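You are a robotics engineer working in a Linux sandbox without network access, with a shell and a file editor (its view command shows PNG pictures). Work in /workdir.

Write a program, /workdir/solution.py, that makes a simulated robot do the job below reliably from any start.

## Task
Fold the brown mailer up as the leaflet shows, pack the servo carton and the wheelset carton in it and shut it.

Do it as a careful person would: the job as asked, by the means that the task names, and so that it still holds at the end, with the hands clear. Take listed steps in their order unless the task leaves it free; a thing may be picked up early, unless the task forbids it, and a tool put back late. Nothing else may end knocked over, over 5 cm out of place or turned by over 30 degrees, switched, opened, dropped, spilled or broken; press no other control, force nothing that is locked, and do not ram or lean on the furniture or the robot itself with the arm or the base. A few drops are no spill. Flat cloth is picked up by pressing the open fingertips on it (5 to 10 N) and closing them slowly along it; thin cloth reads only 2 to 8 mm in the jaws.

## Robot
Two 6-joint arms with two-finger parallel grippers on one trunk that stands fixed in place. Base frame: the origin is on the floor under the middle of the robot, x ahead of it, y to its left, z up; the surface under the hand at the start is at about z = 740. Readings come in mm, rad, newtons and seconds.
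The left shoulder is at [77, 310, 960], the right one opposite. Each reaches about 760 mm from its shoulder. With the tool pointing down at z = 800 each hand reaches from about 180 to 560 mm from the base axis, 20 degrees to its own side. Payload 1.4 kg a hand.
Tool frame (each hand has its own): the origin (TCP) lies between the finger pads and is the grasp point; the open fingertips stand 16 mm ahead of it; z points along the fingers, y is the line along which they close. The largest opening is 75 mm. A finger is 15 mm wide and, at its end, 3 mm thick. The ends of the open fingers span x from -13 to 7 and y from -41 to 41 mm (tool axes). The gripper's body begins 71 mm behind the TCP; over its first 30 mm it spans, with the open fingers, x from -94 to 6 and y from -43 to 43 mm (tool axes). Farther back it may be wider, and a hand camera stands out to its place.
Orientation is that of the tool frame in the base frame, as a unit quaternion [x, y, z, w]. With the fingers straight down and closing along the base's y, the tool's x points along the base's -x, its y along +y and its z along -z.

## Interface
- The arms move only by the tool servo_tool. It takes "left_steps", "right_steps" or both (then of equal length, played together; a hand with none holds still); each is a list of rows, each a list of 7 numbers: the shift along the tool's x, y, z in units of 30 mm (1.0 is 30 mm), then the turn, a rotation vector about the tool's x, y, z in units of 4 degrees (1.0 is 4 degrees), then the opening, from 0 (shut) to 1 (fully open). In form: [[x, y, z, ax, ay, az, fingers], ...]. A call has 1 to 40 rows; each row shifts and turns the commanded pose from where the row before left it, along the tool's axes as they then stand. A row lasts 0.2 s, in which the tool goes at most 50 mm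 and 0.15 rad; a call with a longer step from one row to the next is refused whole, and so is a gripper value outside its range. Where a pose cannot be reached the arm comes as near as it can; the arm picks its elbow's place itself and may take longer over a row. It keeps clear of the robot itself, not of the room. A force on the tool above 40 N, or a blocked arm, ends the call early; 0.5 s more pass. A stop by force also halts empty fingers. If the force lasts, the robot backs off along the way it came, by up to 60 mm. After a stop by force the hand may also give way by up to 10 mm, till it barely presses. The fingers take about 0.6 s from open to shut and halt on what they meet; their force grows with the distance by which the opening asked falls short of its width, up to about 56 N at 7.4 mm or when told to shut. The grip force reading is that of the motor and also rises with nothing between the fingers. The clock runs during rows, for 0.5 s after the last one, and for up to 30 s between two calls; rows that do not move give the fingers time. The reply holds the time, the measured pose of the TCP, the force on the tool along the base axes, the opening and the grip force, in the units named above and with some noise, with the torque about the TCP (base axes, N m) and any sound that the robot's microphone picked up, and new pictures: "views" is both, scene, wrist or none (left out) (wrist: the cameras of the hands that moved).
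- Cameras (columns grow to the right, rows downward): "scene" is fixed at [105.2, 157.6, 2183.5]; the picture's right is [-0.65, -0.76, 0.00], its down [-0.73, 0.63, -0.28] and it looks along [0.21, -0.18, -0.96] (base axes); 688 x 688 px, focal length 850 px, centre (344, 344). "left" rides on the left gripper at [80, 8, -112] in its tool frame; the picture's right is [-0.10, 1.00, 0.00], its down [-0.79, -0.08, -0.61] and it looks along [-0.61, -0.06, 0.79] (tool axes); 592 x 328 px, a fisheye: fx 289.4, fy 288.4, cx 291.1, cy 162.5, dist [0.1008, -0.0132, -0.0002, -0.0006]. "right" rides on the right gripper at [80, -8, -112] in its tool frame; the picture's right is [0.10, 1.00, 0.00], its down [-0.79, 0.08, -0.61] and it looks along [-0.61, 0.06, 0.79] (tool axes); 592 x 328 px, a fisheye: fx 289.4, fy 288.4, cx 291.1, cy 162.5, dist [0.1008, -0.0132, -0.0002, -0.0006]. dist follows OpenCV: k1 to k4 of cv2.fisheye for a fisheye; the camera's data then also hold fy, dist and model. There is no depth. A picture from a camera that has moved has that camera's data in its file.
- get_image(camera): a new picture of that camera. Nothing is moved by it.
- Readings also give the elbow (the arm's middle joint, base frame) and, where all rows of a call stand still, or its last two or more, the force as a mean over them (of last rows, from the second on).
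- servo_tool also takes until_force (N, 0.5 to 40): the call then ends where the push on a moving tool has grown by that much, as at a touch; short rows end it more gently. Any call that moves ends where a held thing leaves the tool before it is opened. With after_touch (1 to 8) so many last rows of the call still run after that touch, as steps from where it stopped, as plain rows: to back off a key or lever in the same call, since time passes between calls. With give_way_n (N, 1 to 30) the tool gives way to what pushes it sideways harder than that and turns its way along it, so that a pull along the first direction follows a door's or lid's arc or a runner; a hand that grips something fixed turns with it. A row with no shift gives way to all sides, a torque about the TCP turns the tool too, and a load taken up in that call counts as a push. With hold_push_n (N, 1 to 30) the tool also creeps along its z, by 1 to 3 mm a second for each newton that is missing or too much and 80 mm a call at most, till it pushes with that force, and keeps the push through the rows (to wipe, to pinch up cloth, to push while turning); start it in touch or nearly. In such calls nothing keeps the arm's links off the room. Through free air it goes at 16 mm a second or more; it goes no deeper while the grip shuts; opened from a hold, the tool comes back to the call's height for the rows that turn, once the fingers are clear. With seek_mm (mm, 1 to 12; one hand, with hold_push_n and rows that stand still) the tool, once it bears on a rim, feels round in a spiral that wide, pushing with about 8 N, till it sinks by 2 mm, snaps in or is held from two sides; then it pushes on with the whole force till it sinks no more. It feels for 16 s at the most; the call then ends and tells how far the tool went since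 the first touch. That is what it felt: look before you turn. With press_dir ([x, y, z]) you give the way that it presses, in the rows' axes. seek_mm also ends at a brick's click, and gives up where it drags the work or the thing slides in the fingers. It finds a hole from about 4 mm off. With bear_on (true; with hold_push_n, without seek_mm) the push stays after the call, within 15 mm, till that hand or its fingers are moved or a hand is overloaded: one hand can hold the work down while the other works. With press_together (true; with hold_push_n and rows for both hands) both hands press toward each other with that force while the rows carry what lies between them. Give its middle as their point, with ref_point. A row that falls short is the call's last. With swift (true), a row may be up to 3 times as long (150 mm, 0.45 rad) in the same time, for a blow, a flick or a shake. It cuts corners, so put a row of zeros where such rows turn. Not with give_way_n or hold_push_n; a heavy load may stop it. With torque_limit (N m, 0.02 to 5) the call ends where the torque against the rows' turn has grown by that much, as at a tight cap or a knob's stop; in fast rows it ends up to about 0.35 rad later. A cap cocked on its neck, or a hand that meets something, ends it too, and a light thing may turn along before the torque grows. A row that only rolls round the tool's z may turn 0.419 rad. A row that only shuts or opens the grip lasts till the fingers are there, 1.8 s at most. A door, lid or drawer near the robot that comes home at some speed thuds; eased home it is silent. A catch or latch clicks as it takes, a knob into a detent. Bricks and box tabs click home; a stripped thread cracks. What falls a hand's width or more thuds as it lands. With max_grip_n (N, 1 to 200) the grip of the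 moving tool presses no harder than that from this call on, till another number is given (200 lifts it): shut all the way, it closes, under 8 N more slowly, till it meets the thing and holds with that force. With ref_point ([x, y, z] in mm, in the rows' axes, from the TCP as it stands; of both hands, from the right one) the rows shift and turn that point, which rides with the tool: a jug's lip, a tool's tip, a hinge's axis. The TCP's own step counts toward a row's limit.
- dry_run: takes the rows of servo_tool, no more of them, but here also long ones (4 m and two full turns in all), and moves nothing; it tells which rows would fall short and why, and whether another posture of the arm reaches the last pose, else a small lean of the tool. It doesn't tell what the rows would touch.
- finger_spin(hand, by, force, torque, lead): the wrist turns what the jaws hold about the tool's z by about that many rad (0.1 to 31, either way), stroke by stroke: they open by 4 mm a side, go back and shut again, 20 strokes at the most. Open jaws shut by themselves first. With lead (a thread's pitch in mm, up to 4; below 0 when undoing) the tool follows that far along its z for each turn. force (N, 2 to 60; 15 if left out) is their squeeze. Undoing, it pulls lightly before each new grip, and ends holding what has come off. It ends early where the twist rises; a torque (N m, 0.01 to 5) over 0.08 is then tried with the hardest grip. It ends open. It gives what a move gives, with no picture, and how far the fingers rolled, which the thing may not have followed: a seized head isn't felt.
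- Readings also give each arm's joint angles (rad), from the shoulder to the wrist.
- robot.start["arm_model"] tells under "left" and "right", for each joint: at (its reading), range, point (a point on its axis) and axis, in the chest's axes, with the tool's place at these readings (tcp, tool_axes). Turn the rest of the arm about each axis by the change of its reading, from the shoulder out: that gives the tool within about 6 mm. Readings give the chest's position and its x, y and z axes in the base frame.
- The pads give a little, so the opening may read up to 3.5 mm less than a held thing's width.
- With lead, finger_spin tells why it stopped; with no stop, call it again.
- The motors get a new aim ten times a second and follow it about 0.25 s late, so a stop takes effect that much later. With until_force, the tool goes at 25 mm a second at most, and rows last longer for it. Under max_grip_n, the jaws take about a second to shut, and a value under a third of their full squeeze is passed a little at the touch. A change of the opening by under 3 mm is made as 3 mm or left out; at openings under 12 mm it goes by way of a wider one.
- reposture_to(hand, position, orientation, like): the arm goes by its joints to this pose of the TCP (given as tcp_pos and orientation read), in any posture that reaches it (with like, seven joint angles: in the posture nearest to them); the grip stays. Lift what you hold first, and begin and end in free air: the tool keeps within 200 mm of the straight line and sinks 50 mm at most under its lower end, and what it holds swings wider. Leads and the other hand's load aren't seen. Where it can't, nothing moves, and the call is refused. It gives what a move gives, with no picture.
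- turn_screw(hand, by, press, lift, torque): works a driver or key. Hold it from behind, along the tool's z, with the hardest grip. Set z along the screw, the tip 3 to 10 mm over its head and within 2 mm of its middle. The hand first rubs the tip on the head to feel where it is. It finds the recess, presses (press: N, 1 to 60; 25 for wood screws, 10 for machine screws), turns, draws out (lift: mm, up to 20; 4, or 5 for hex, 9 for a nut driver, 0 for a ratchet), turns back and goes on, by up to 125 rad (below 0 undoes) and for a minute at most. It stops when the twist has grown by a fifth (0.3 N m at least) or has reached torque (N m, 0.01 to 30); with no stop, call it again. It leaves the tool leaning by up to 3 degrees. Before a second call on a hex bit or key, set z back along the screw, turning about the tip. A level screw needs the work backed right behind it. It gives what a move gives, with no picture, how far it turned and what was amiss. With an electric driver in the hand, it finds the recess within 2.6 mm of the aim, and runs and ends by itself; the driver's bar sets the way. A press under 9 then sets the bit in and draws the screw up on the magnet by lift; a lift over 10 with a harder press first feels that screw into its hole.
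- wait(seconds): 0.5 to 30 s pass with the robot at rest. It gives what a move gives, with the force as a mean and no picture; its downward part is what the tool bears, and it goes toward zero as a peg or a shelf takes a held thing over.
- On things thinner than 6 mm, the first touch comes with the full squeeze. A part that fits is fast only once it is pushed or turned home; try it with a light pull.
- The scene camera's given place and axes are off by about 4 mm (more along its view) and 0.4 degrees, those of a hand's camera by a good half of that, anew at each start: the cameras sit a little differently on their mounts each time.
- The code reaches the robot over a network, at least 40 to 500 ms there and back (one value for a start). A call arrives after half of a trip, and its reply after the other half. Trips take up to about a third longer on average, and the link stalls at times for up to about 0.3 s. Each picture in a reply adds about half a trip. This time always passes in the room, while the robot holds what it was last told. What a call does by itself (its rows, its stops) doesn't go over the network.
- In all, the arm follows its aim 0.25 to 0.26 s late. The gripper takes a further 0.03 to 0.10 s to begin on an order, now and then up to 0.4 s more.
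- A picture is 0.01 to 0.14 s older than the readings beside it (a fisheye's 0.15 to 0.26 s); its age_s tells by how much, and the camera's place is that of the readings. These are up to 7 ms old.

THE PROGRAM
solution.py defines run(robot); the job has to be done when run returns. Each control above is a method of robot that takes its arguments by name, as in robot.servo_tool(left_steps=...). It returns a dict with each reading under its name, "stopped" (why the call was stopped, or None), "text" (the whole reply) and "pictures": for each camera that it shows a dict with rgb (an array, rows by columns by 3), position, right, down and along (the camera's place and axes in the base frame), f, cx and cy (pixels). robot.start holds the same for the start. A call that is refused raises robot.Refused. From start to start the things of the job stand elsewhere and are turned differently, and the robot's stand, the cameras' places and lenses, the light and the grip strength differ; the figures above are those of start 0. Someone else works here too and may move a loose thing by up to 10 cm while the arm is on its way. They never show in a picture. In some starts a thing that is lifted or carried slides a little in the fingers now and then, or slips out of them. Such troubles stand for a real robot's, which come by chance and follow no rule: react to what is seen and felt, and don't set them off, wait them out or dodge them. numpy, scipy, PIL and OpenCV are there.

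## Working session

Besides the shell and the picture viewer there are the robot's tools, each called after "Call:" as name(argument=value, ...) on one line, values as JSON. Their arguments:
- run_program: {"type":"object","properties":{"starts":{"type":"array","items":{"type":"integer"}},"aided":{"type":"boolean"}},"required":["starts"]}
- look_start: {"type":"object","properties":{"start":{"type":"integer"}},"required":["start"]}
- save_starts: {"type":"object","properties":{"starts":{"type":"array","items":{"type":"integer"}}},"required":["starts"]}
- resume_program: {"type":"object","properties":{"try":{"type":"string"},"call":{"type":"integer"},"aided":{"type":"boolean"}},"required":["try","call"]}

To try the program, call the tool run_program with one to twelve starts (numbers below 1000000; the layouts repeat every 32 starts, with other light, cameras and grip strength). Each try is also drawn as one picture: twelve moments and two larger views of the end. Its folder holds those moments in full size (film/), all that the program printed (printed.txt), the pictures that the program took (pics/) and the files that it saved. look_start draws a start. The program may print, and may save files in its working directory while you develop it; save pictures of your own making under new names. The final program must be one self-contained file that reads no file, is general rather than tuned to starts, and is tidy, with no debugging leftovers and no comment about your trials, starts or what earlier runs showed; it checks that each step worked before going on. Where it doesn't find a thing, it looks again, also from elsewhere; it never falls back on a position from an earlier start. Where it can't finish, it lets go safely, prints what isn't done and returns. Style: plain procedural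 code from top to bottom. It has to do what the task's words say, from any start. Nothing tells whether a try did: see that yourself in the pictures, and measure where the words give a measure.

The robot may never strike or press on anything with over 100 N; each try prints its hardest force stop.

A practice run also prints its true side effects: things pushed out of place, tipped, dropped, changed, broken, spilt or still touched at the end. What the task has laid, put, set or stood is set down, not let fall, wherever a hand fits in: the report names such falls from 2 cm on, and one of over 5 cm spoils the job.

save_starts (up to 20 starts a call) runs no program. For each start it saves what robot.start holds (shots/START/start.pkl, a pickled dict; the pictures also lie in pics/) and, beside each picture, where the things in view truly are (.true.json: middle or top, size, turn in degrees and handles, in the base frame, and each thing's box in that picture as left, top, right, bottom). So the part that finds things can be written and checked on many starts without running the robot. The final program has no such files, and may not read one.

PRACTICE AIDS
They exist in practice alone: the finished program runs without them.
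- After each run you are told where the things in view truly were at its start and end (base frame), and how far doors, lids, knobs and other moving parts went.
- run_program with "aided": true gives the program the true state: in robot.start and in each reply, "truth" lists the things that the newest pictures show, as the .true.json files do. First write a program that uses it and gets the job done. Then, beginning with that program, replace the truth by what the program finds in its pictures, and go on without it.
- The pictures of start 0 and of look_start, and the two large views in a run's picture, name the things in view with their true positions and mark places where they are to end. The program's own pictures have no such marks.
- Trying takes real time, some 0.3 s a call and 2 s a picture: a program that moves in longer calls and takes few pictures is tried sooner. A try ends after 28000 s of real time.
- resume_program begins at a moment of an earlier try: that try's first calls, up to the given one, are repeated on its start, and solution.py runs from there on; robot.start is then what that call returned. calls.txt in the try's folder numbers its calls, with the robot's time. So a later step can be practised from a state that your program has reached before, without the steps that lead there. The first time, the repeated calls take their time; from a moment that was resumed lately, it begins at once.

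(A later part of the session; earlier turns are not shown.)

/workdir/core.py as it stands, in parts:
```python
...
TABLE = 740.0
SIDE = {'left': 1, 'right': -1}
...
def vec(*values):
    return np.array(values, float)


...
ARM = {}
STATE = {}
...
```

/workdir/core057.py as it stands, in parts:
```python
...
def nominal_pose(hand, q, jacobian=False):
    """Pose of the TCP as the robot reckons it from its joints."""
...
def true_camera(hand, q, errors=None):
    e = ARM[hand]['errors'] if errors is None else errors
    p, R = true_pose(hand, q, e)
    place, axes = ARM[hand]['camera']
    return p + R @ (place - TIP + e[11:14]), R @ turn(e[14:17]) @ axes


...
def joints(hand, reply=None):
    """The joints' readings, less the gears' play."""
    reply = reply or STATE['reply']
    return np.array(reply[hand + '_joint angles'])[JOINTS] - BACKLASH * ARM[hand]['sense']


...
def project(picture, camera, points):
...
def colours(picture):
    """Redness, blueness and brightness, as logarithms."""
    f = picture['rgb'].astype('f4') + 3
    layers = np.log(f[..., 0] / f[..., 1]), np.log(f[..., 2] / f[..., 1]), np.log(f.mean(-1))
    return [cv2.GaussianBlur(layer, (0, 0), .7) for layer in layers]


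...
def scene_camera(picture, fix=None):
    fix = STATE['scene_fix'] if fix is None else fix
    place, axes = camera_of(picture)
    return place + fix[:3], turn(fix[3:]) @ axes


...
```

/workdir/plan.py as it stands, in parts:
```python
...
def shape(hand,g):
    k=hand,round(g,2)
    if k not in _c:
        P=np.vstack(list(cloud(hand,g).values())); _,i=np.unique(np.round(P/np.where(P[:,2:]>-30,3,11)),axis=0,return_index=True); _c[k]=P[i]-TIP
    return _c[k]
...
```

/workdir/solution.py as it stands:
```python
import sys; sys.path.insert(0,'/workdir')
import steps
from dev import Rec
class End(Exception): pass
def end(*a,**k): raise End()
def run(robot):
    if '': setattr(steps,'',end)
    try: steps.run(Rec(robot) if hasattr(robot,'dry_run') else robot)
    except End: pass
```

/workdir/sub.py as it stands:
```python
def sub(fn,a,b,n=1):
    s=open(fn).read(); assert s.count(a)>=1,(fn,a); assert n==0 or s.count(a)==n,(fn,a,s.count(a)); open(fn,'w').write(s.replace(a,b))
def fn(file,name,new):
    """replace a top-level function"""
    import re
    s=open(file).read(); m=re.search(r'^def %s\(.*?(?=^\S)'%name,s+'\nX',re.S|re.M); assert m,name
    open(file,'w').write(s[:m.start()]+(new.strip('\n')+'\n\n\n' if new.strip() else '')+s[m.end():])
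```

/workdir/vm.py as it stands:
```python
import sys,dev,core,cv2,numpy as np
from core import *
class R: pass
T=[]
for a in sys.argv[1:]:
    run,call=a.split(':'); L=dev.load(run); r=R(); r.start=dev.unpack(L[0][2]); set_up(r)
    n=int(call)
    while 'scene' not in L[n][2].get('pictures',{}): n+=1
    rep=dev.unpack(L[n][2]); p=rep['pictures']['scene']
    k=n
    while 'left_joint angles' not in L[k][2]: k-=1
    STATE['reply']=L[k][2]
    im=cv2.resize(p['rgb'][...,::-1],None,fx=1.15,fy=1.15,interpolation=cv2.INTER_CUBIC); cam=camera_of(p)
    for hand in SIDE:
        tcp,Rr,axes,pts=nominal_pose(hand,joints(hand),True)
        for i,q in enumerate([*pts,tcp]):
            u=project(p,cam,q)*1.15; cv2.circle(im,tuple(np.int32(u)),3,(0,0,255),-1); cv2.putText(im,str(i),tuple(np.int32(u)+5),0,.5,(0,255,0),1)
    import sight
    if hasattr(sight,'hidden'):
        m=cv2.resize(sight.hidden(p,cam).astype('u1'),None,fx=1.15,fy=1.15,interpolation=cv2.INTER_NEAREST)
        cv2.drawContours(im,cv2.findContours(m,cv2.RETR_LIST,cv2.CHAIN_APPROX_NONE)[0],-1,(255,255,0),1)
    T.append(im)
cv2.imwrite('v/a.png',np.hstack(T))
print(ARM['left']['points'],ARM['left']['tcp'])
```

```bash
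cd /workdir && cat off.py; cat mock.py; cat col.py
```

```text
import os,sys,mock,core,dev,selfc,numpy as np
os.makedirs('/tmp/off',exist_ok=True); os.chdir('/tmp/off')
import plan,traceback
where=lambda:'>'.join(f'{f.name}:{f.lineno}' for f in traceback.extract_stack() if f.filename.endswith(('steps.py','solution.py')) and f.name not in ('run','job'))
FAR={}; goals={}; seq={}; orig=core.rows_for
def rows_for(hand,path):
    out=[]; seq[hand]=[]; goals[hand]=[e[:2] for e in path]
    for e in path: out+=orig(hand,[e]); seq[hand].append((core.ARM[hand]['aim'],e[1]))
    return out
core.rows_for=rows_for
servo=mock.Mock.servo_tool
def servo_tool(s,**k):
    if seq:
        n=max(map(len,seq.values())); get=lambda h,i:seq[h][i] if h in seq else (core.ARM[h]['aim'],core.ARM[h]['grip'])
        g=min((*selfc.gap(*get('left',i),*get('right',i)),i) for i in range(n))
        if g[0]<15: dev.say(s.n+1,'GAP',where(),g[0],g[1],f'row {g[2]}/{n}')
        for h in seq:
            B=np.array([selfc.balls(h,*a) for a in seq[h]]); x=(B[...,0]-selfc.RAD)[(np.abs(B[...,1])<170)&(B[...,2]<1000)]
            if len(x) and x.min()<165: dev.say(s.n+1,'BODY',h,x.min())
        for h in seq:
            for i,(q,g) in enumerate(goals[h]):
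                p,R=core.true_pose(h,q); P=plan.shape(h,round(g,1))@R.T+p; P=P[P[:,2]<core.TABLE+150]
                if len(P) and P[:,0].max()>555:
                    b=P[P[:,0].argmax()]; k_=where().split('>')[-2:]; k_=h[0]+' '+'>'.join(k_)
                    if b[0]>FAR.get(k_,[0])[0]: FAR[k_]=b-[0,0,core.TABLE]
        m_=core.STATE.pop('miss',0)
        if m_>2.5 and len(sys.argv)>3: dev.say(s.n+1,'REACH',where().split('>',1)[-1],'+'.join(h[0] for h in seq),round(m_),*[np.degrees(max((g[0] for g in goals[h]),key=lambda q:(np.maximum(core.ARM[h]['limits'][:,0]+[0,0,.52,0,0,0]-q,q-core.ARM[h]['limits'][:,1])).max())).round().astype(int) for h in seq])
        hits={}; o,A=core.frame(core.STATE.get('pose',s.p)); placed=core.fold_up(core.STATE.get('folds',{}))
        Rs=np.array([placed[n][0] for n in plan.NAMES]); ts=np.array([placed[n][1] for n in plan.NAMES])
        for h in seq:
            for i,(q,g) in enumerate(goals[h]):
                p,R=core.true_pose(h,q); L=plan.shape(h,round(g,1)); B=selfc.balls(h,q,g); kk=selfc.FR>0
                P=(np.vstack([L@R.T+p,B[kk]])-o)@A; rad=np.r_[np.zeros(len(L)),selfc.RAD[kk]+6]; back=np.r_[-L[:,2],np.full(kk.sum(),300)]
                X=np.einsum('pnj,pjk->pnk',P[None]-ts[:,None],Rs); ij=np.clip(X[...,:2]+350.5,0,699).astype(int)
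                D=np.hypot(plan.MAPS[np.arange(len(Rs))[:,None],ij[...,0],ij[...,1]],np.maximum(np.abs(X[...,2]-1.5)-1.5,0))-rad
                D=np.vstack([D,P[:,2]-rad])
                for part,m,lim in (('fin',(back>30)&(back<86),int(os.environ.get('FL',2))),('body',(back>=86)&(back<300),int(os.environ.get('BL',7))),('arm',back==300,12)):
                    for j in np.nonzero(D[:,m].min(1)<lim)[0]:
                        key=f'{h[0]}.{part}:{(plan.AB+["T"])[j]}'; hits[key]=min(hits.get(key,(99,0)),(round(D[j,m].min()),i))
        if hits: dev.say(s.n+1,'HIT',where(),' '.join(f'{a}{b[0]}@{b[1]}/{n}' for a,b in hits.items()))
        seq.clear()
    return servo(s,**k)
mock.Mock.servo_tool=servo_tool
import steps,solution
if len(sys.argv)>3: steps.WORK=core.vec(*map(float,sys.argv[3].split(',')))
a=sys.argv[1].split(',') if len(sys.argv)>1 else [385]
m=mock.Mock(10,[float(x) for x in a]+[0]*(3-len(a)))
steps.survey=lambda:core.STATE.update(pose=m.p)
steps.look=lambda *a,**k:True
steps.shows_inside=lambda n,c:c!="scene"
def take(name,lean,found=None):
    h='left' if name[0]=='s' else 'right'; size=steps.CARTONS[name]; pose=found[0] if found else core.vec(480,300*core.SIDE[h],40)
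    core.play({h:core.swing(h,*steps.over_carton(h,pose,lean,85),1)}); core.move(h,(*steps.over_carton(h,pose,lean,8),size[1]/75)); return h,size
steps.take=take
drag=steps.drag
steps.drag=lambda t:(drag(t),core.STATE.update(pose=m.p))
solution.run(m)
print(''.join(l for l in open('notes.txt') if any(w in l for w in ('MISS','GAP','BODY','HIT','STOP','REACH')) or sys.argv[2:3]==['all'])); print('t',m.t)

for k,v in FAR.items(): print('FAR',k,v.round())
import pickle,numpy as np,core,dev
from core import *
class Mock:
    """Kinematic stand-in: the joints are where the goals are."""
    class Refused(Exception): pass
    def __init__(s,start=10,pose=(385,0,0)):
        s.start=pickle.load(open(f'/workdir/shots/{start}/start.pkl','rb')); s.n=0; s.p=np.array(pose,float); s.t=0; s.truth={}
    def reply(s):
        r=dict(s.start); s.n+=1; r['stopped']=None; r['text']='heard: click, click'; r['t']=s.t
        for h in SIDE:
            q=np.zeros(7); q[JOINTS]=ARM[h]['goal']; r[h+'_joint angles']=q; r[h+'_width']=max(75*ARM[h]['grip'],{30:3,45:3,10:10,8:10,35:10}.get(getattr(s,'g',0),0)); r[h+'_grip_force']=30
        return r
    def servo_tool(s,**k): s.g=k.get('max_grip_n',0); s.t+=.2*max(len(v) for n,v in k.items() if 'steps' in n)+.8; return s.reply()
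    def wait(s,**k): s.t+=k['seconds']; return s.reply()
    def get_image(s,**k): return {'pictures':s.reply()['pictures']}
    def angles(s): return ''
    def pose(s): return STATE.get('pose',s.p)
"""Offline clearance between the grippers, the table and the card."""
from core import *
import steps, selfc
def cloud(hand,grip):
    parts={}
    for f,nm in ((1,'outer'),(-1,'inner')):
        P=[]
        for z in np.r_[16:-71:-3.]:
            back=np.interp(z,[-71,-55,-35,16],[-90,-90,-50,-4]); th=np.interp(z,[-71,-60,-27,-7,16],[25,25,13,6.5,2])
            for x in np.linspace(back,8,max(3,int((8-back)/6))):
                for y in (0,th): P.append((x,f*SIDE[hand]*(37.5*grip+y),z))
        P=np.array(P); parts[nm+'-tip']=P[P[:,2]>0]; parts[nm]=P[P[:,2]<=0]
    box=lambda a,b:np.stack(np.meshgrid(*[np.linspace(l,h,int((h-l)/8)+2) for l,h in zip(a,b)]),-1).reshape(-1,3)
    parts['body']=np.vstack([box((-96,-46,-118),(6,46,-71)),box((-80,-32,-150),(-8,32,-118))])
    parts['cam']=np.vstack([box((64,-15,-142),(106,30,-96)),box((0,-5,-146),(70,15,-130))])*[1,SIDE[hand],1]
    return parts
def world(hand,w):
    o,A=frame(STATE['pose']); p,R,g=w[:3]
    return {k:((P-TIP)@R.T+p-o)@A for k,P in cloud(hand,g).items()}
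def dist(P,name,placed,rad=0):
    R,t=placed[name]; Q=(P-t)@R; poly=PANELS[name][3]
    a=poly[None]; b=np.roll(poly,-1,0)[None]; q=Q[:,None,:2]
    s=np.clip(((q-a)*(b-a)).sum(-1)/((b-a)**2).sum(-1),0,1); d=np.linalg.norm(q-a-s[...,None]*(b-a),axis=-1).min(1)
    cross=((a[...,1]>q[...,1])!=(b[...,1]>q[...,1]))&(q[...,0]<a[...,0]+(q[...,1]-a[...,1])*(b-a)[...,0]/((b-a)[...,1]+1e-9))
    d[cross.sum(1)%2==1]=0
    return np.hypot(d,np.maximum(np.abs(Q[:,2]-1.5)-1.5,0)).__sub__(rad).min()
def ab(n): return ''.join(w[0] for w in n.split()).upper() if ' ' in n else n
def check(ws,folds,lim=8,tag=''):
    placed=fold_up(folds); out=[]; Q={}; W={h:world(h,w) for h,w in ws.items()}
    for h,parts in W.items():
        q,m=solve_joints(h,*ws[h][:2]); o=[]
        if m>.5: o.append(f'MISS{m:.0f}')
        for k,P in parts.items():
            near=[f'{ab(n)}{d:.0f}' for n in PANELS if (d:=dist(P,n,placed))<lim]
            if P[:,2].min()<lim: near.append(f'T{P[:,2].min():.0f}')
            if near: o.append(k+':'+','.join(near))
        B=selfc.balls(h,q,ws[h][2]); Q[h]=q; oo,A=frame(STATE['pose']); k=selfc.FR>0
        near=[f'{ab(n)}{d:.0f}' for n in PANELS if (d:=dist((B[k]-oo)@A,n,placed,selfc.RAD[k]))<lim+10]
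        if near: o.append('arm:'+','.join(near))
        x=(B[:,0]-selfc.RAD)[(np.abs(B[:,1])<170)&(B[:,2]<1000)]
        if len(x) and x.min()<170: o.append(f'BODY{x.min():.0f}')
        out.append(h[0]+str(np.degrees(q).round().astype(int).tolist())+' '+' '.join(o))
    if len(W)==2:
        out.append('gap%.0f %s'%selfc.gap(Q['left'],ws['left'][2],Q['right'],ws['right'][2]))
    print(tag,' | '.join(out))
def draw(scenes,name='v/a.png',size=400):
    rows=[]
    for ws,folds in scenes:
        placed=fold_up(folds); ims=[]
        for V in (np.array([[0,-1,0],[-1,0,0],[0,0,1.]]),np.array([[0,-1,0],[0,0,-1],[-1,0,0.]]),np.array([[1,0,0],[0,0,-1],[0,-1,0.]])):
            im=np.full((size*3//4,size,3),255,'u1'); s=size/520; c=np.array([size/2,size*(.45 if V[1,0] else .7)])
            f=lambda P:np.int32((P@V.T)[:,:2]*s+c)
            for h,w in ws.items():
                for k,P in world(h,w).items(): cv2.polylines(im,[cv2.convexHull(f(P))],1,(200,0,0) if h=='left' else (0,0,200),1)
            for n,(R,t) in placed.items():
                cv2.polylines(im,[f(np.c_[PANELS[n][3],np.full(len(PANELS[n][3]),1.5)]@R.T+t)],1,(0,120,0),1)
            ims.append(im)
        rows.append(np.hstack(ims))
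    cv2.imwrite(name,np.vstack(rows))
def start(X=380):
    import mock
    set_up(mock.Mock()); STATE['pose']=vec(X,0,0)
def F(**k):
    names={ab(n):n for n in PANELS}; out={}
    for a,v in k.items():
        for b in ([a] if a in names else ['L'+a,'R'+a]): out[names[b]]=v
    return out
def inside(Q,poly):
    a=poly[None]; b=np.roll(poly,-1,0)[None]; q=Q[:,None,:2]
    return (((a[...,1]>q[...,1])!=(b[...,1]>q[...,1]))&(q[...,0]<a[...,0]+(q[...,1]-a[...,1])*(b-a)[...,0]/((b-a)[...,1]+1e-9))).sum(1)%2==1
def pen(hand,w,folds,names):
    """How far the hand reaches through each panel from its outer face."""
    P=np.vstack(list(world(hand,w).values())); placed=fold_up(folds); out={}
    for n in PANELS:
        if ab(n) in names:
            R,t=placed[n]; Q=(P-t)@R; m=inside(Q,PANELS[n][3])&(Q[:,2]<70)
            out[ab(n)]=round(float(Q[m,2].max())) if m.any() else None
    out['T']=round(float(P[:,2].min()))
    q,m=solve_joints(hand,*w[:2]); out['q']=np.degrees(q).round().astype(int).tolist()+([f'MISS{m:.0f}'] if m>.5 else [])
    return out
```

```bash
cd /workdir && for r in runs/05[67]_*; do echo "== $r"; grep -A3 "pinched" $r/notes.txt | head -4 | cut -c1-120; done; python3 sheet.py 057_start13 134 147 s 3
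```

```text
== runs/056_start11
118 288 pinched 2.5 r [-59.9  -1.7  46.6] f [ 0.5  0.  -1.9]
124 look [412.  -53.8  21.4] err [1.  5.2 0.4] wrong 0 [] bw=75 | FW=81.0
131 317 pinched 2.9 l [-59.7  23.   47.2] f [-0.1  1.1  1.4]
135 look [419.9   0.9  -0.6] err [0.9 4.9 0.4] wrong 0 [] bw=75 | BW=73.0 FW=90.5 lid=5.8
== runs/056_start13
149 298 pinched 2.7 l [-60.2   0.   46.7] f [-0.1  0.   0.8]
155 look [413.7  46.8 -21.9] err [-3.3 -3.2 -0.9] wrong 0 [] bw=72 | FW=80.5
162 323 pinched 2.7 r [-60.1  25.2  45.3] f [ 0.5 -0.4 -0.3]
166 look [419.   -6.2   0.9] err [-3.  -4.2 -0.1] wrong 0 [] bw=70 | BW=70.4 FW=90.9 lid=3.1
== runs/056_start18
110 263 pinched 2.8 r [-59.7  -0.8  46.5] f [-0.1  0.2  0.2]
115 look [414.3 -48.2  22.2] err [-0.7  3.8  0.2] wrong 0 [] bw=70 | FW=81.3
122 289 pinched 2.8 l [-59.7  23.1  46.8] f [-0.  -0.2 -0.4]
126 look [418.5   1.2   0. ] err [-0.5  4.2  0. ] wrong 24 [] bw=70 | BW=71.2 FW=89.6 lid=2.1
== runs/056_start2
110 243 pinched 2.8 l [-59.7  -2.   44. ] f [-0.6  0.6  2.4]
118 look [414.1  48.2 -21.9] err [4.1 4.2 0.1] wrong 0 [] bw=72 | FW=80.7
125 270 pinched 2.8 r [-60.3  24.1  45.9] f [0.1 0.  0.2]
131 look [418.4   0.2  -0.6] err [5.4 4.2 0.4] wrong 0 [] bw=70 | BW=71.5 FW=89.4 lid=1.7
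== runs/056_start21
108 238 pinched 2.8 r [-59.3   0.3  45.6] f [ 0.5 -0.2 -1.8]
113 look [412.8 -49.7  22.6] err [-6.2 -3.7 -0.4] wrong 156 [] bw=74 | FW=79.7
120 262 pinched 2.8 l [-58.3  23.3  47.3] f [-0.3 -0.2 -0.1]
124 look [418.3  -0.8   0.1] err [-6.7 -4.8  0.1] wrong 0 [] bw=73 | BW=74.4 FW=89.1
== runs/056_start29
113 262 pinched 2.6 r [-59.5   0.5  48.3] f [ 0.5 -0.2 -1. ]
121 look [415.9 -44.3  22.2] err [-10.1   1.7   0.2] wrong 761 [] bw=71 | FW=78.9
128 292 pinched 2.9 l [-59.2  22.6  48.3] f [-0.1  0.6  0.9]
133 look [419.5   0.2  -0.6] err [-7.5  2.2  0.4] wrong 145 [] bw=71 | BW=71.2 FW=89.5 lid=3.0
== runs/057_start13
130 288 pinched 2.7 l [-61.3  -1.3  44.4] f [-0.2  0.6  1.5] MISS 1.2
135 look [411.   48.7 -22. ] err [-10.   -4.3  -1. ] cost -74943 wrong 0 [] bw=74 | 
142 315 pinched 2.0 r [-60.2  22.5  44.2] f [-0.2 -0.5 -1.9]
147 look [341.9 118.1  -8.9] err [-0.1 -6.9  1.1] cost -37426 wrong 8 [] bw=137 | BW=90.2 FW=79.4 RBE=-7.0 RLW=-3.8
== runs/057_start18
105 272 pinched 2.8 r [-62.6  -5.   45.6] f [0.5 0.1 0.8]
112 look [413.9 -51.4  21.2] err [-2.1  4.6  0.2] cost -103870 wrong 0 [] bw=69 | 
119 303 pinched 2.8 l [-59.2  23.4  46.7] f [-0.3  0.9  1.8]
125 look [419.4   0.    0. ] err [-1.6  5.   0. ] cost -78656 wrong 3 [] bw=68 | BW=70.6 FW=89.4
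== runs/057_start19
101 264 pinched 2.7 r [-59.2   0.8  48.2] f [ 0.3 -0.1 -0.5]
109 look [416.2 -45.2  21.6] err [-2.8  3.8  0.6] cost -86107 wrong 0 [] bw=73 | 
116 296 pinched 2.7 l [-59.6  25.6  45.5] f [-0.2  0.4  0.8]
122 look [420.9  -1.   -0.2] err [-2.1  4.   0.8] cost -62093 wrong 0 [] bw=73 | BW=72.3 FW=90.1 lid=4.1
== runs/057_start26
== runs/057_start29
111 275 pinched 2.6 r [-59.4   0.2  47.2] f [ 0.2 -0.3 -0.1]
119 look [414.3 -45.4  22. ] err [-9.7  3.6  0. ] cost -78222 wrong 747 [] bw=71 | 
126 308 pinched 2.9 l [-59.2  24.   46.5] f [-0.3  0.5  0.5]
132 look [417.9   0.5  -0.4] err [-9.1  3.5  0.6] cost -61357 wrong 92 [] bw=71 | BW=71.8 FW=90.0 lid=3.0
== runs/057_start8
118 284 pinched 2.7 l [-61.2  -2.2  44.9] f [-0.1  0.3  1.4]
126 look [413.1  49.1 -22.4] err [ 7.1 -1.9 -0.4] cost -67752 wrong 0 [] bw=77 | 
133 315 pinched 2.7 r [-59.3  24.5  46.7] f [-0.1 -0.7 -0.9]
138 look [423.6   9.4  -0.4] err [ 9.6 -1.6 -1.4] cost -69175 wrong 432 [] bw=77 | BW=76.1 FW=88.8 lid=3.5
```

View /workdir/runs/057_start13/film.png

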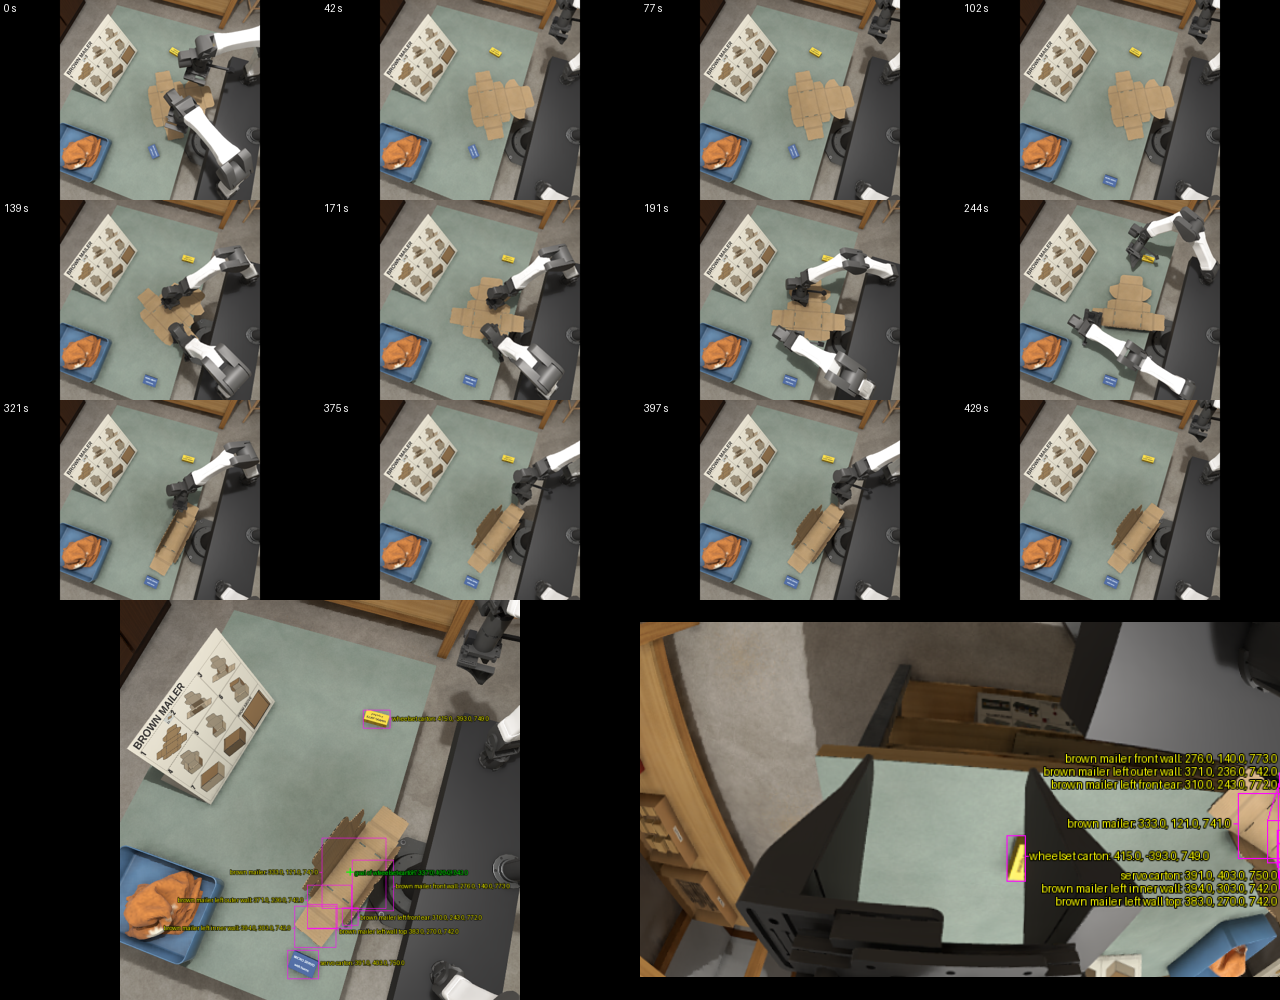

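```bash
cd /workdir && FL=15 BL=25 python3 off.py 395,34,-73 - 417,0,0 | grep "HIT" | cut -c1-210 | sed 's/solution.py[^>]*>//' | head -60
```

```text
38 HIT fold_walls:931>fold_front_wall:250>slip_under:195 l.body:T23@0/1
39 HIT fold_walls:931>fold_front_wall:250>slip_under:198 l.body:T23@0/3
57 HIT fold_walls:932>fold_back_wall:278>slip_under:198 r.fin:TF0@4/5
58 HIT fold_walls:932>fold_back_wall:279 r.fin:TF8@0/25
66 HIT fold_walls:933>turn_square:398>pinch:310>grasp:97 l.fin:FW13@0/1
67 HIT fold_walls:933>turn_square:399>carry:334 l.fin:FW11@0/12
68 HIT fold_walls:933>turn_square:400>unpinch:324 l.fin:FW13@0/2
77 HIT fold_walls:933>turn_square:405>pinch:310>grasp:97 r.fin:FW3@0/1
78 HIT fold_walls:933>turn_square:406>carry:334 r.fin:FW3@6/8
79 HIT fold_walls:933>turn_square:407>bear_down:340 r.fin:FW3@1/2
82 HIT fold_walls:935>fold_ears:480>swing_flap:435 l.fin:LFE13@3/4
83 HIT fold_walls:935>fold_ears:480>swing_flap:444 l.fin:LFE5@1/2
84 HIT fold_walls:935>fold_ears:480>swing_flap:444 l.fin:LFE1@0/1
85 HIT fold_walls:935>fold_ears:480>swing_flap:444 l.fin:LFE5@0/1
86 HIT fold_walls:935>fold_ears:480>swing_flap:444 l.fin:LFE8@0/1
87 HIT fold_walls:935>fold_ears:480>swing_flap:444 l.fin:LFE9@0/1
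88 HIT fold_walls:935>fold_ears:480>swing_flap:444 l.fin:LFE7@0/1 l.body:LFE21@0/1 l.body:LLW19@0/1
89 HIT fold_walls:935>fold_ears:480>swing_flap:444 l.fin:FW14@0/1 l.fin:LFE5@0/1 l.body:LFE16@0/1 l.body:LLW16@0/1
90 HIT fold_walls:935>fold_ears:480>swing_flap:444 l.fin:FW7@0/1 l.fin:LFE0@0/1 l.body:LFE9@0/1 l.body:LLW19@0/1
91 HIT fold_walls:935>fold_ears:480>swing_flap:451 l.fin:FW7@0/1 l.fin:LFE0@0/1 l.body:LFE9@0/1 l.body:LLW19@0/1
92 HIT fold_walls:935>fold_ears:480>swing_flap:454 l.fin:LFE7@0/6 l.body:LFE19@0/6 l.body:LLW14@0/6
94 HIT fold_walls:935>fold_ears:488>swing_flap:435 l.fin:LBE4@2/3 l.body:LLW23@1/3
95 HIT fold_walls:935>fold_ears:488>swing_flap:444 l.fin:LBE5@0/2
96 HIT fold_walls:935>fold_ears:488>swing_flap:444 l.fin:LBE6@0/1
97 HIT fold_walls:935>fold_ears:488>swing_flap:444 l.fin:LBE2@0/1
98 HIT fold_walls:935>fold_ears:488>swing_flap:444 l.fin:LBE4@0/1 l.body:LIW25@0/1 l.body:LLW25@0/1 l.body:T25@0/1
99 HIT fold_walls:935>fold_ears:488>swing_flap:444 l.fin:LBE5@0/1 l.body:LIW22@0/1 l.body:LLW20@0/1 l.body:T22@0/1
100 HIT fold_walls:935>fold_ears:488>swing_flap:444 l.fin:LBE5@0/2 l.body:LIW21@0/2 l.body:LLW16@1/2 l.body:T22@0/2 l.fin:LFE13@1/2
101 HIT fold_walls:935>fold_ears:488>swing_flap:444 l.fin:LFE9@1/2 l.fin:LBE1@1/2 l.body:LIW20@1/2 l.body:LLW12@1/2 l.body:T22@0/2 l.body:LWT24@1/2
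102 HIT fold_walls:935>fold_ears:488>swing_flap:444 l.fin:BW11@0/1 l.fin:LFE7@0/1 l.fin:LBE0@0/1 l.body:LOW24@0/1 l.body:LWT23@0/1 l.body:LIW20@0/1 l.body:LLW8@0/1 l.body:T22@0/1
103 HIT fold_walls:935>fold_ears:488>swing_flap:451 l.fin:BW12@0/1 l.fin:LFE7@0/1 l.fin:LBE0@0/1 l.body:LOW23@0/1 l.body:LWT23@0/1 l.body:LIW19@0/1 l.body:LLW8@0/1 l.body:T22@0/1
104 HIT fold_walls:935>fold_ears:488>swing_flap:454 l.fin:LFE9@0/8 l.fin:LBE1@0/8 l.body:LOW24@0/8 l.body:LWT23@0/8 l.body:LIW20@0/8 l.body:LLW11@0/8 l.body:T22@0/8
106 HIT fold_walls:935>fold_ears:492>push_back_wall:467 l.fin:LLW4@2/8
107 HIT fold_walls:935>fold_ears:493>leave_back_wall:472 l.fin:LLW6@7/8
110 HIT fold_walls:936>let_go:387>unpinch:321 r.fin:FW2@0/2
111 HIT fold_walls:936>let_go:387>unpinch:324 r.fin:FW3@0/2
116 HIT fold_walls:938>fold_side:622>take_hold:348>pinch:308 l.fin:LFE11@1/2
117 HIT fold_walls:938>fold_side:622>take_hold:348>pinch:310>grasp:97 l.fin:FW3@0/1 l.fin:LFE9@0/1
118 HIT fold_walls:938>fold_side:622>take_hold:351>bear_down:340 l.fin:FW3@1/2 l.fin:LFE9@0/2
120 HIT fold_walls:938>fold_side:624>fold_ears:480>swing_flap:435 r.fin:RFE13@3/4
121 HIT fold_walls:938>fold_side:624>fold_ears:480>swing_flap:444 r.fin:RFE5@1/2
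122 HIT fold_walls:938>fold_side:624>fold_ears:480>swing_flap:444 r.fin:RFE1@0/1
123 HIT fold_walls:938>fold_side:624>fold_ears:480>swing_flap:444 r.fin:RFE5@0/1
124 HIT fold_walls:938>fold_side:624>fold_ears:480>swing_flap:444 r.fin:RFE8@0/1
125 HIT fold_walls:938>fold_side:624>fold_ears:480>swing_flap:444 r.fin:RFE9@0/1
126 HIT fold_walls:938>fold_side:624>fold_ears:480>swing_flap:444 r.fin:RFE7@0/1 r.body:RFE20@0/1 r.body:RLW15@0/1
127 HIT fold_walls:938>fold_side:624>fold_ears:480>swing_flap:444 r.fin:FW14@0/1 r.fin:RFE5@0/1 r.body:RFE13@0/1 r.body:RLW10@0/1
128 HIT fold_walls:938>fold_side:624>fold_ears:480>swing_flap:444 r.fin:FW7@0/1 r.fin:RFE0@0/1 r.body:RFE9@0/1 r.body:RBE24@0/1 r.body:RLW14@0/1
129 HIT fold_walls:938>fold_side:624>fold_ears:480>swing_flap:451 r.fin:FW7@0/1 r.fin:RFE0@0/1 r.body:RFE8@0/1 r.body:RBE24@0/1 r.body:RLW14@0/1
130 HIT fold_walls:938>fold_side:624>fold_ears:480>swing_flap:454 r.fin:RFE7@0/6 r.body:RFE16@0/6 r.body:RLW9@0/6
132 HIT fold_walls:938>fold_side:624>fold_ears:488>swing_flap:435 r.fin:RBE4@1/3 r.body:RLW23@1/3
133 HIT fold_walls:938>fold_side:624>fold_ears:488>swing_flap:444 r.fin:RBE5@0/2
134 HIT fold_walls:938>fold_side:624>fold_ears:488>swing_flap:444 r.fin:RBE6@0/1
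135 HIT fold_walls:938>fold_side:624>fold_ears:488>swing_flap:444 r.fin:RBE2@0/1
136 HIT fold_walls:938>fold_side:624>fold_ears:488>swing_flap:444 r.fin:RBE2@0/1 r.body:RIW25@0/1 r.body:RLW25@0/1 r.body:T25@0/1
137 HIT fold_walls:938>fold_side:624>fold_ears:488>swing_flap:444 r.fin:RBE4@0/1 r.body:RIW22@0/1 r.body:RLW19@0/1 r.body:T22@0/1
138 HIT fold_walls:938>fold_side:624>fold_ears:488>swing_flap:444 r.fin:RBE4@0/2 r.body:RIW21@0/2 r.body:RLW14@1/2 r.body:T22@0/2 r.fin:RFE12@1/2
139 HIT fold_walls:938>fold_side:624>fold_ears:488>swing_flap:444 r.fin:RFE8@1/2 r.fin:RBE1@1/2 r.body:RIW20@1/2 r.body:RLW10@1/2 r.body:T22@0/2 r.body:RWT24@1/2
140 HIT fold_walls:938>fold_side:624>fold_ears:488>swing_flap:444 r.fin:BW11@0/1 r.fin:RFE7@0/1 r.fin:RBE0@0/1 r.body:ROW24@0/1 r.body:RWT23@0/1 r.body:RIW20@0/1 r.body:RLW7@0/1 r.body:T22@0/1
141 HIT fold_walls:938>fold_side:624>fold_ears:488>swing_flap:451 r.fin:BW11@0/1 r.fin:RFE7@0/1 r.fin:RBE0@0/1 r.body:ROW23@0/1 r.body:RWT22@0/1 r.body:RIW19@0/1 r.body:RLW8@0/1 r.body:T22@0/1
```

```bash
cd /workdir && python3 sheet.py 057_start26 3 18 lr 4; head -12 runs/057_start26/notes.txt | cut -c1-160
```

```text
15 look [352.7 -40.6  21.5] err [1.7 0.4 0.5] cost -111072 wrong 40 []  | 
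29 look [352.7 -40.6  21.5] err [1.7 0.4 0.5] cost -110994 wrong 42 []  | 
43 look [352.7 -40.6  21.5] err [1.7 0.4 0.5] cost -111003 wrong 42 []  | 
57 look [352.7 -40.6  21.5] err [1.7 0.4 0.5] cost -111065 wrong 41 []  | 
STOP the flat mailer was not found
```

View /workdir/v/a.png

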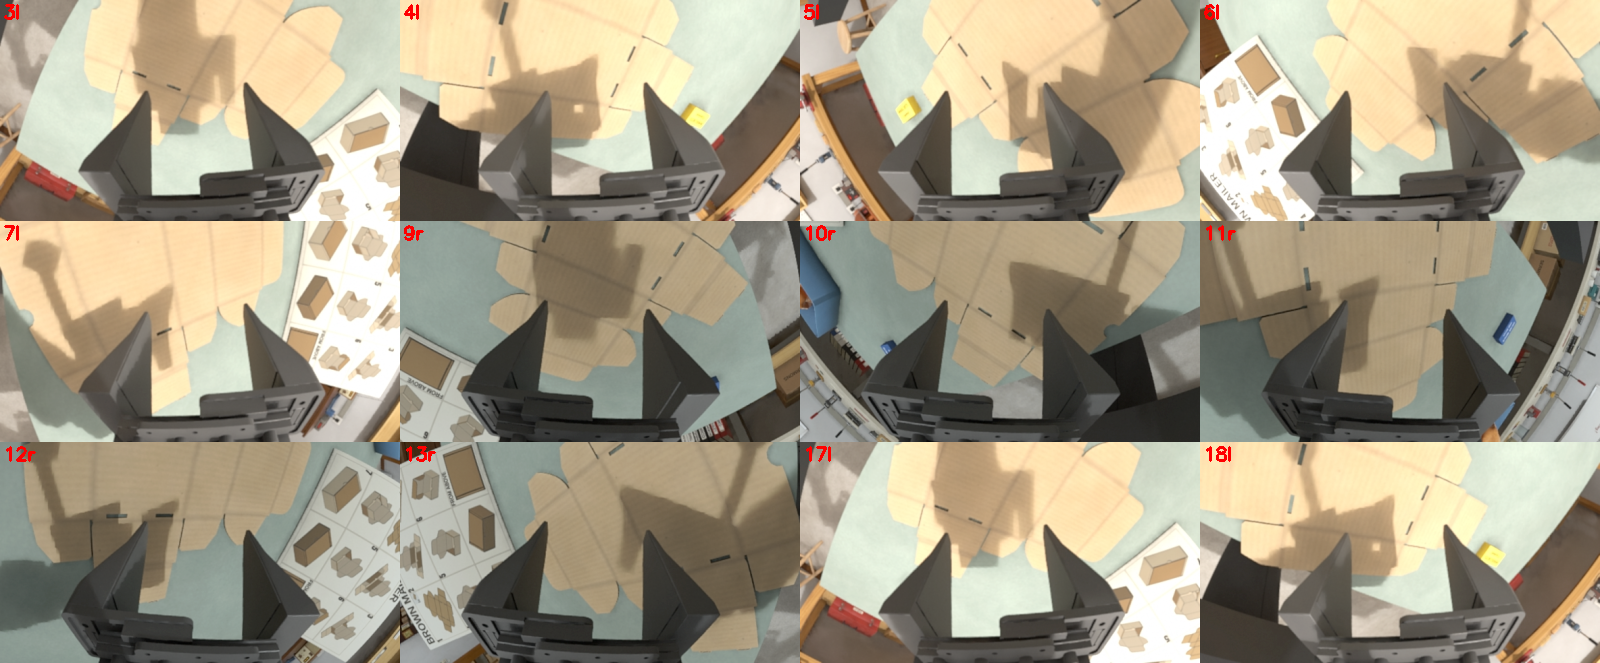

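Call:
save_starts(starts=[2000,2001,2002,2003,2004,2005,2006,2007,2008,2009,2010,2011,2012,2013,2014,2015,2016,2017,2018,2019])

```text
shots/2000: start.pkl, pics/000_scene.true.json, pics/000_right.true.json, pics/000_left.true.json
shots/2001: start.pkl, pics/000_scene.true.json, pics/000_right.true.json, pics/000_left.true.json
shots/2002: start.pkl, pics/000_scene.true.json, pics/000_right.true.json, pics/000_left.true.json
shots/2003: start.pkl, pics/000_scene.true.json, pics/000_right.true.json, pics/000_left.true.json
shots/2004: start.pkl, pics/000_scene.true.json, pics/000_right.true.json, pics/000_left.true.json
shots/2005: start.pkl, pics/000_scene.true.json, pics/000_right.true.json, pics/000_left.true.json
shots/2006: start.pkl, pics/000_scene.true.json, pics/000_right.true.json, pics/000_left.true.json
shots/2007: start.pkl, pics/000_scene.true.json, pics/000_right.true.json, pics/000_left.true.json
shots/2008: start.pkl, pics/000_scene.true.json, pics/000_right.true.json, pics/000_left.true.json
shots/2009: start.pkl, pics/000_scene.true.json, pics/000_right.true.json, pics/000_left.true.json
shots/2010: start.pkl, pics/000_scene.true.json, pics/000_right.true.json, pics/000_left.true.json
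shots/2011: start.pkl, pics/000_scene.true.json, pics/000_right.true.json, pics/000_left.true.json
shots/2012: start.pkl, pics/000_scene.true.json, pics/000_right.true.json, pics/000_left.true.json
shots/2013: start.pkl, pics/000_scene.true.json, pics/000_right.true.json, pics/000_left.true.json
shots/2014: start.pkl, pics/000_scene.true.json, pics/000_right.true.json, pics/000_left.true.json
shots/2015: start.pkl, pics/000_scene.true.json, pics/000_right.true.json, pics/000_left.true.json
shots/2016: start.pkl, pics/000_scene.true.json, pics/000_right.true.json, pics/000_left.true.json
shots/2017: start.pkl, pics/000_scene.true.json, pics/000_right.true.json, pics/000_left.true.json
shots/2018: start.pkl, pics/000_scene.true.json, pics/000_right.true.json, pics/000_left.true.json
shots/2019: start.pkl, pics/000_scene.true.json, pics/000_right.true.json, pics/000_left.true.json
```

Call:
save_starts(starts=[2020,2021,2022,2023,2024,2025,2026,2027,2028,2029,2030,2031,2032,2033,2034,2035,2036,2037,2038,2039])

```text
shots/2020: start.pkl, pics/000_scene.true.json, pics/000_right.true.json, pics/000_left.true.json
shots/2021: start.pkl, pics/000_scene.true.json, pics/000_right.true.json, pics/000_left.true.json
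shots/2022: start.pkl, pics/000_scene.true.json, pics/000_right.true.json, pics/000_left.true.json
shots/2023: start.pkl, pics/000_scene.true.json, pics/000_right.true.json, pics/000_left.true.json
shots/2024: start.pkl, pics/000_scene.true.json, pics/000_right.true.json, pics/000_left.true.json
shots/2025: start.pkl, pics/000_scene.true.json, pics/000_right.true.json, pics/000_left.true.json
shots/2026: start.pkl, pics/000_scene.true.json, pics/000_right.true.json, pics/000_left.true.json
shots/2027: start.pkl, pics/000_scene.true.json, pics/000_right.true.json, pics/000_left.true.json
shots/2028: start.pkl, pics/000_scene.true.json, pics/000_right.true.json, pics/000_left.true.json
shots/2029: start.pkl, pics/000_scene.true.json, pics/000_right.true.json, pics/000_left.true.json
shots/2030: start.pkl, pics/000_scene.true.json, pics/000_right.true.json, pics/000_left.true.json
shots/2031: start.pkl, pics/000_scene.true.json, pics/000_right.true.json, pics/000_left.true.json
shots/2032: start.pkl, pics/000_scene.true.json, pics/000_right.true.json, pics/000_left.true.json
shots/2033: start.pkl, pics/000_scene.true.json, pics/000_right.true.json, pics/000_left.true.json
shots/2034: start.pkl, pics/000_scene.true.json, pics/000_right.true.json, pics/000_left.true.json
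shots/2035: start.pkl, pics/000_scene.true.json, pics/000_right.true.json, pics/000_left.true.json
shots/2036: start.pkl, pics/000_scene.true.json, pics/000_right.true.json, pics/000_left.true.json
shots/2037: start.pkl, pics/000_scene.true.json, pics/000_right.true.json, pics/000_left.true.json
shots/2038: start.pkl, pics/000_scene.true.json, pics/000_right.true.json, pics/000_left.true.json
shots/2039: start.pkl, pics/000_scene.true.json, pics/000_right.true.json, pics/000_left.true.json
```

Call:
save_starts(starts=[2040,2041,2042,2043,2044,2045,2046,2047,2048,2049,2050,2051,2052,2053,2054,2055,2056,2057,2058,2059])

```text
shots/2040: start.pkl, pics/000_scene.true.json, pics/000_right.true.json, pics/000_left.true.json
shots/2041: start.pkl, pics/000_scene.true.json, pics/000_right.true.json, pics/000_left.true.json
shots/2042: start.pkl, pics/000_scene.true.json, pics/000_right.true.json, pics/000_left.true.json
shots/2043: start.pkl, pics/000_scene.true.json, pics/000_right.true.json, pics/000_left.true.json
shots/2044: start.pkl, pics/000_scene.true.json, pics/000_right.true.json, pics/000_left.true.json
shots/2045: start.pkl, pics/000_scene.true.json, pics/000_right.true.json, pics/000_left.true.json
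shots/2046: start.pkl, pics/000_scene.true.json, pics/000_right.true.json, pics/000_left.true.json
shots/2047: start.pkl, pics/000_scene.true.json, pics/000_right.true.json, pics/000_left.true.json
shots/2048: start.pkl, pics/000_scene.true.json, pics/000_right.true.json, pics/000_left.true.json
shots/2049: start.pkl, pics/000_scene.true.json, pics/000_right.true.json, pics/000_left.true.json
shots/2050: start.pkl, pics/000_scene.true.json, pics/000_right.true.json, pics/000_left.true.json
shots/2051: start.pkl, pics/000_scene.true.json, pics/000_right.true.json, pics/000_left.true.json
shots/2052: start.pkl, pics/000_scene.true.json, pics/000_right.true.json, pics/000_left.true.json
shots/2053: start.pkl, pics/000_scene.true.json, pics/000_right.true.json, pics/000_left.true.json
shots/2054: start.pkl, pics/000_scene.true.json, pics/000_right.true.json, pics/000_left.true.json
shots/2055: start.pkl, pics/000_scene.true.json, pics/000_right.true.json, pics/000_left.true.json
shots/2056: start.pkl, pics/000_scene.true.json, pics/000_right.true.json, pics/000_left.true.json
shots/2057: start.pkl, pics/000_scene.true.json, pics/000_right.true.json, pics/000_left.true.json
shots/2058: start.pkl, pics/000_scene.true.json, pics/000_right.true.json, pics/000_left.true.json
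shots/2059: start.pkl, pics/000_scene.true.json, pics/000_right.true.json, pics/000_left.true.json
```

```bash
cd /workdir && python3 - <<'E'
from sub import *
fn('sight.py','as_view','''def hidden(picture, camera):
    """The pixels that the arms cover."""
    mask = np.zeros(picture['rgb'].shape[:2], 'u1')
    for hand in SIDE:
        tcp, R, _, points = nominal_pose(hand, joints(hand) + ARM[hand]['errors'][:6], True)
        jaw = STATE['reply'][hand + '_width'] / 2 + 5
        tool = tcp + np.array([(-45, 0, -110), (-45, 0, -85), (0, 0, -135), (85, 8 * SIDE[hand], -118),
                               (-40, jaw, -50), (0, jaw, 10), (-40, -jaw, -50), (0, -jaw, 10)]) @ R.T
        links = [(points[1], points[2], 55, 72), (points[2], points[3], 60, 44), (points[3], points[4], 44, 46),
                 (points[4], 1.9 * points[4] - points[5:].mean(0) * .9, 46, 46), (points[5], tool[0], 44, 48),
                 (tool[0], tool[1], 60, 66), (tool[2], tool[3], 14, 26), (tool[4], tool[5], 44, 14), (tool[6], tool[7], 44, 14)]
        for a, b, first, last in links:
            for middle, radius in zip(np.linspace(a, b, 12), np.linspace(first, last, 12)):
                depth = (middle - camera[0]) @ camera[1][:, 2]
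                if depth > 2 * radius:
                    cv2.circle(mask, np.int32(project(picture, camera, middle)).tolist(), int(picture['f'] * radius / depth), 1, -1)
    return mask > 0


def as_view(name, picture):
    camera = scene_camera(picture) if name == 'scene' else true_camera(name, joints(name))
    tones = np.dstack(colours(picture))
    if name == 'scene':
        tones[hidden(picture, camera)] = 9
    X, Y = np.mgrid[340:700:8, -460:460:8]
    uv = project(picture, camera, np.dstack([X, Y, X * 0 + TABLE]).reshape(-1, 3)).astype(int)
    uv = uv[((uv >= 0) & (uv < tones.shape[1::-1])).all(1)]
    samples = tones[uv[:, 1], uv[:, 0]]
    samples = np.vstack([samples[samples[:, 0] < 9], tones[0, :1]])
    samples = samples[samples[:, 2] >= np.median(samples[:, 2]) - .7]
    table = np.median(samples[samples[:, 0] <= np.percentile(samples[:, 0], 50)], 0)
    return dict(picture=picture, camera=camera, tones=tones - table.astype('f4'))
''')
E
python3 vm.py 057_start8:399 057_start18:449 >/dev/null
```

```text
(no output)
```

View /workdir/v/a.png

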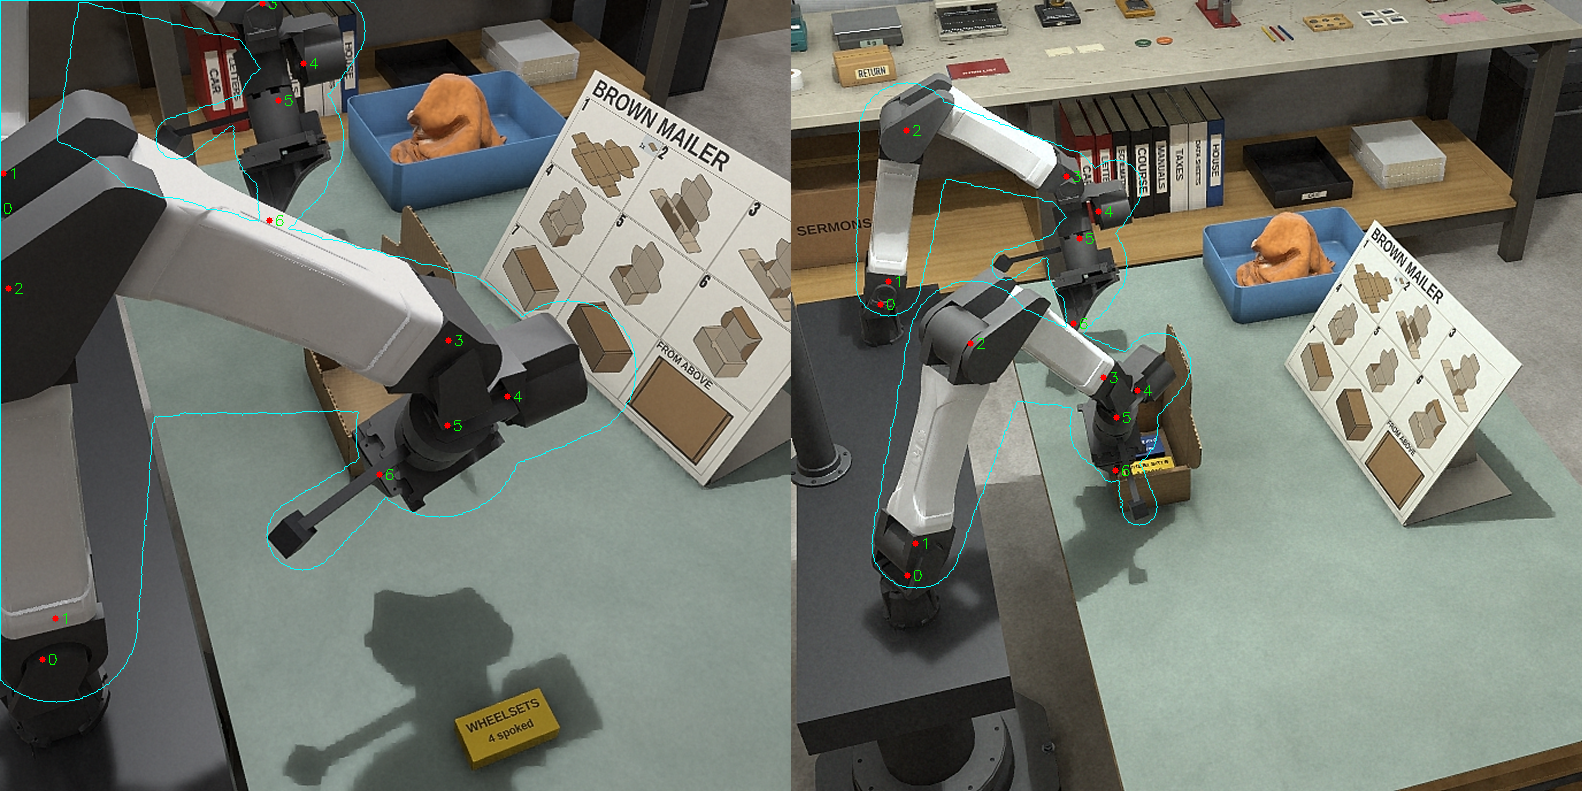

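```bash
cd /workdir && python3 - <<'E'
from sub import *
fn('sight.py','hidden','''def hidden(picture, camera):
    """The pixels that the arms cover, taken as rods that taper from one radius to another."""
    mask = np.zeros(picture['rgb'].shape[:2], 'u1')
    for hand, s in SIDE.items():
        tcp, R, axes, (_, shoulder, elbow, wrist, motor, flange) = nominal_pose(hand, joints(hand) + ARM[hand]['errors'][:6], True)
        crank = elbow + .22 * (wrist - elbow) + .22 * np.cross(axes[2], wrist - elbow)
        rods = [(shoulder, elbow, 48, 56), (elbow, crank, 56, 52), (crank, wrist, 44, 38), (wrist, flange, 42, 40),
                (motor, 1.4 * motor - .4 * flange, 44, 44), (flange, tcp + R @ vec(-45, 0, -100), 40, 44)]
        parts = [((0, 0, -135), (85, 8 * s, -118), 12, 24)]
        for side in (1, -1):
            jaw = side * (STATE['reply'][hand + '_width'] / 2 + 4)
            parts += [((-75, 22 * side, -90), (-12, 22 * side, -90), 32, 32), ((-38, jaw, -55), (0, jaw, 10), 38, 10)]
        for a, b, first, last in rods + [(tcp + R @ a, tcp + R @ b, *radii) for a, b, *radii in parts]:
            for middle, radius in zip(np.linspace(a, b, 12), np.linspace(first, last, 12)):
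                depth = (middle - camera[0]) @ camera[1][:, 2]
                if depth > 2 * radius:
                    cv2.circle(mask, np.int32(project(picture, camera, middle)).tolist(), int(picture['f'] * radius / depth), 1, -1)
    return mask > 0
''')
E
python3 vm.py 057_start8:399 057_start19:596 >/dev/null
```

```text
(no output)
```

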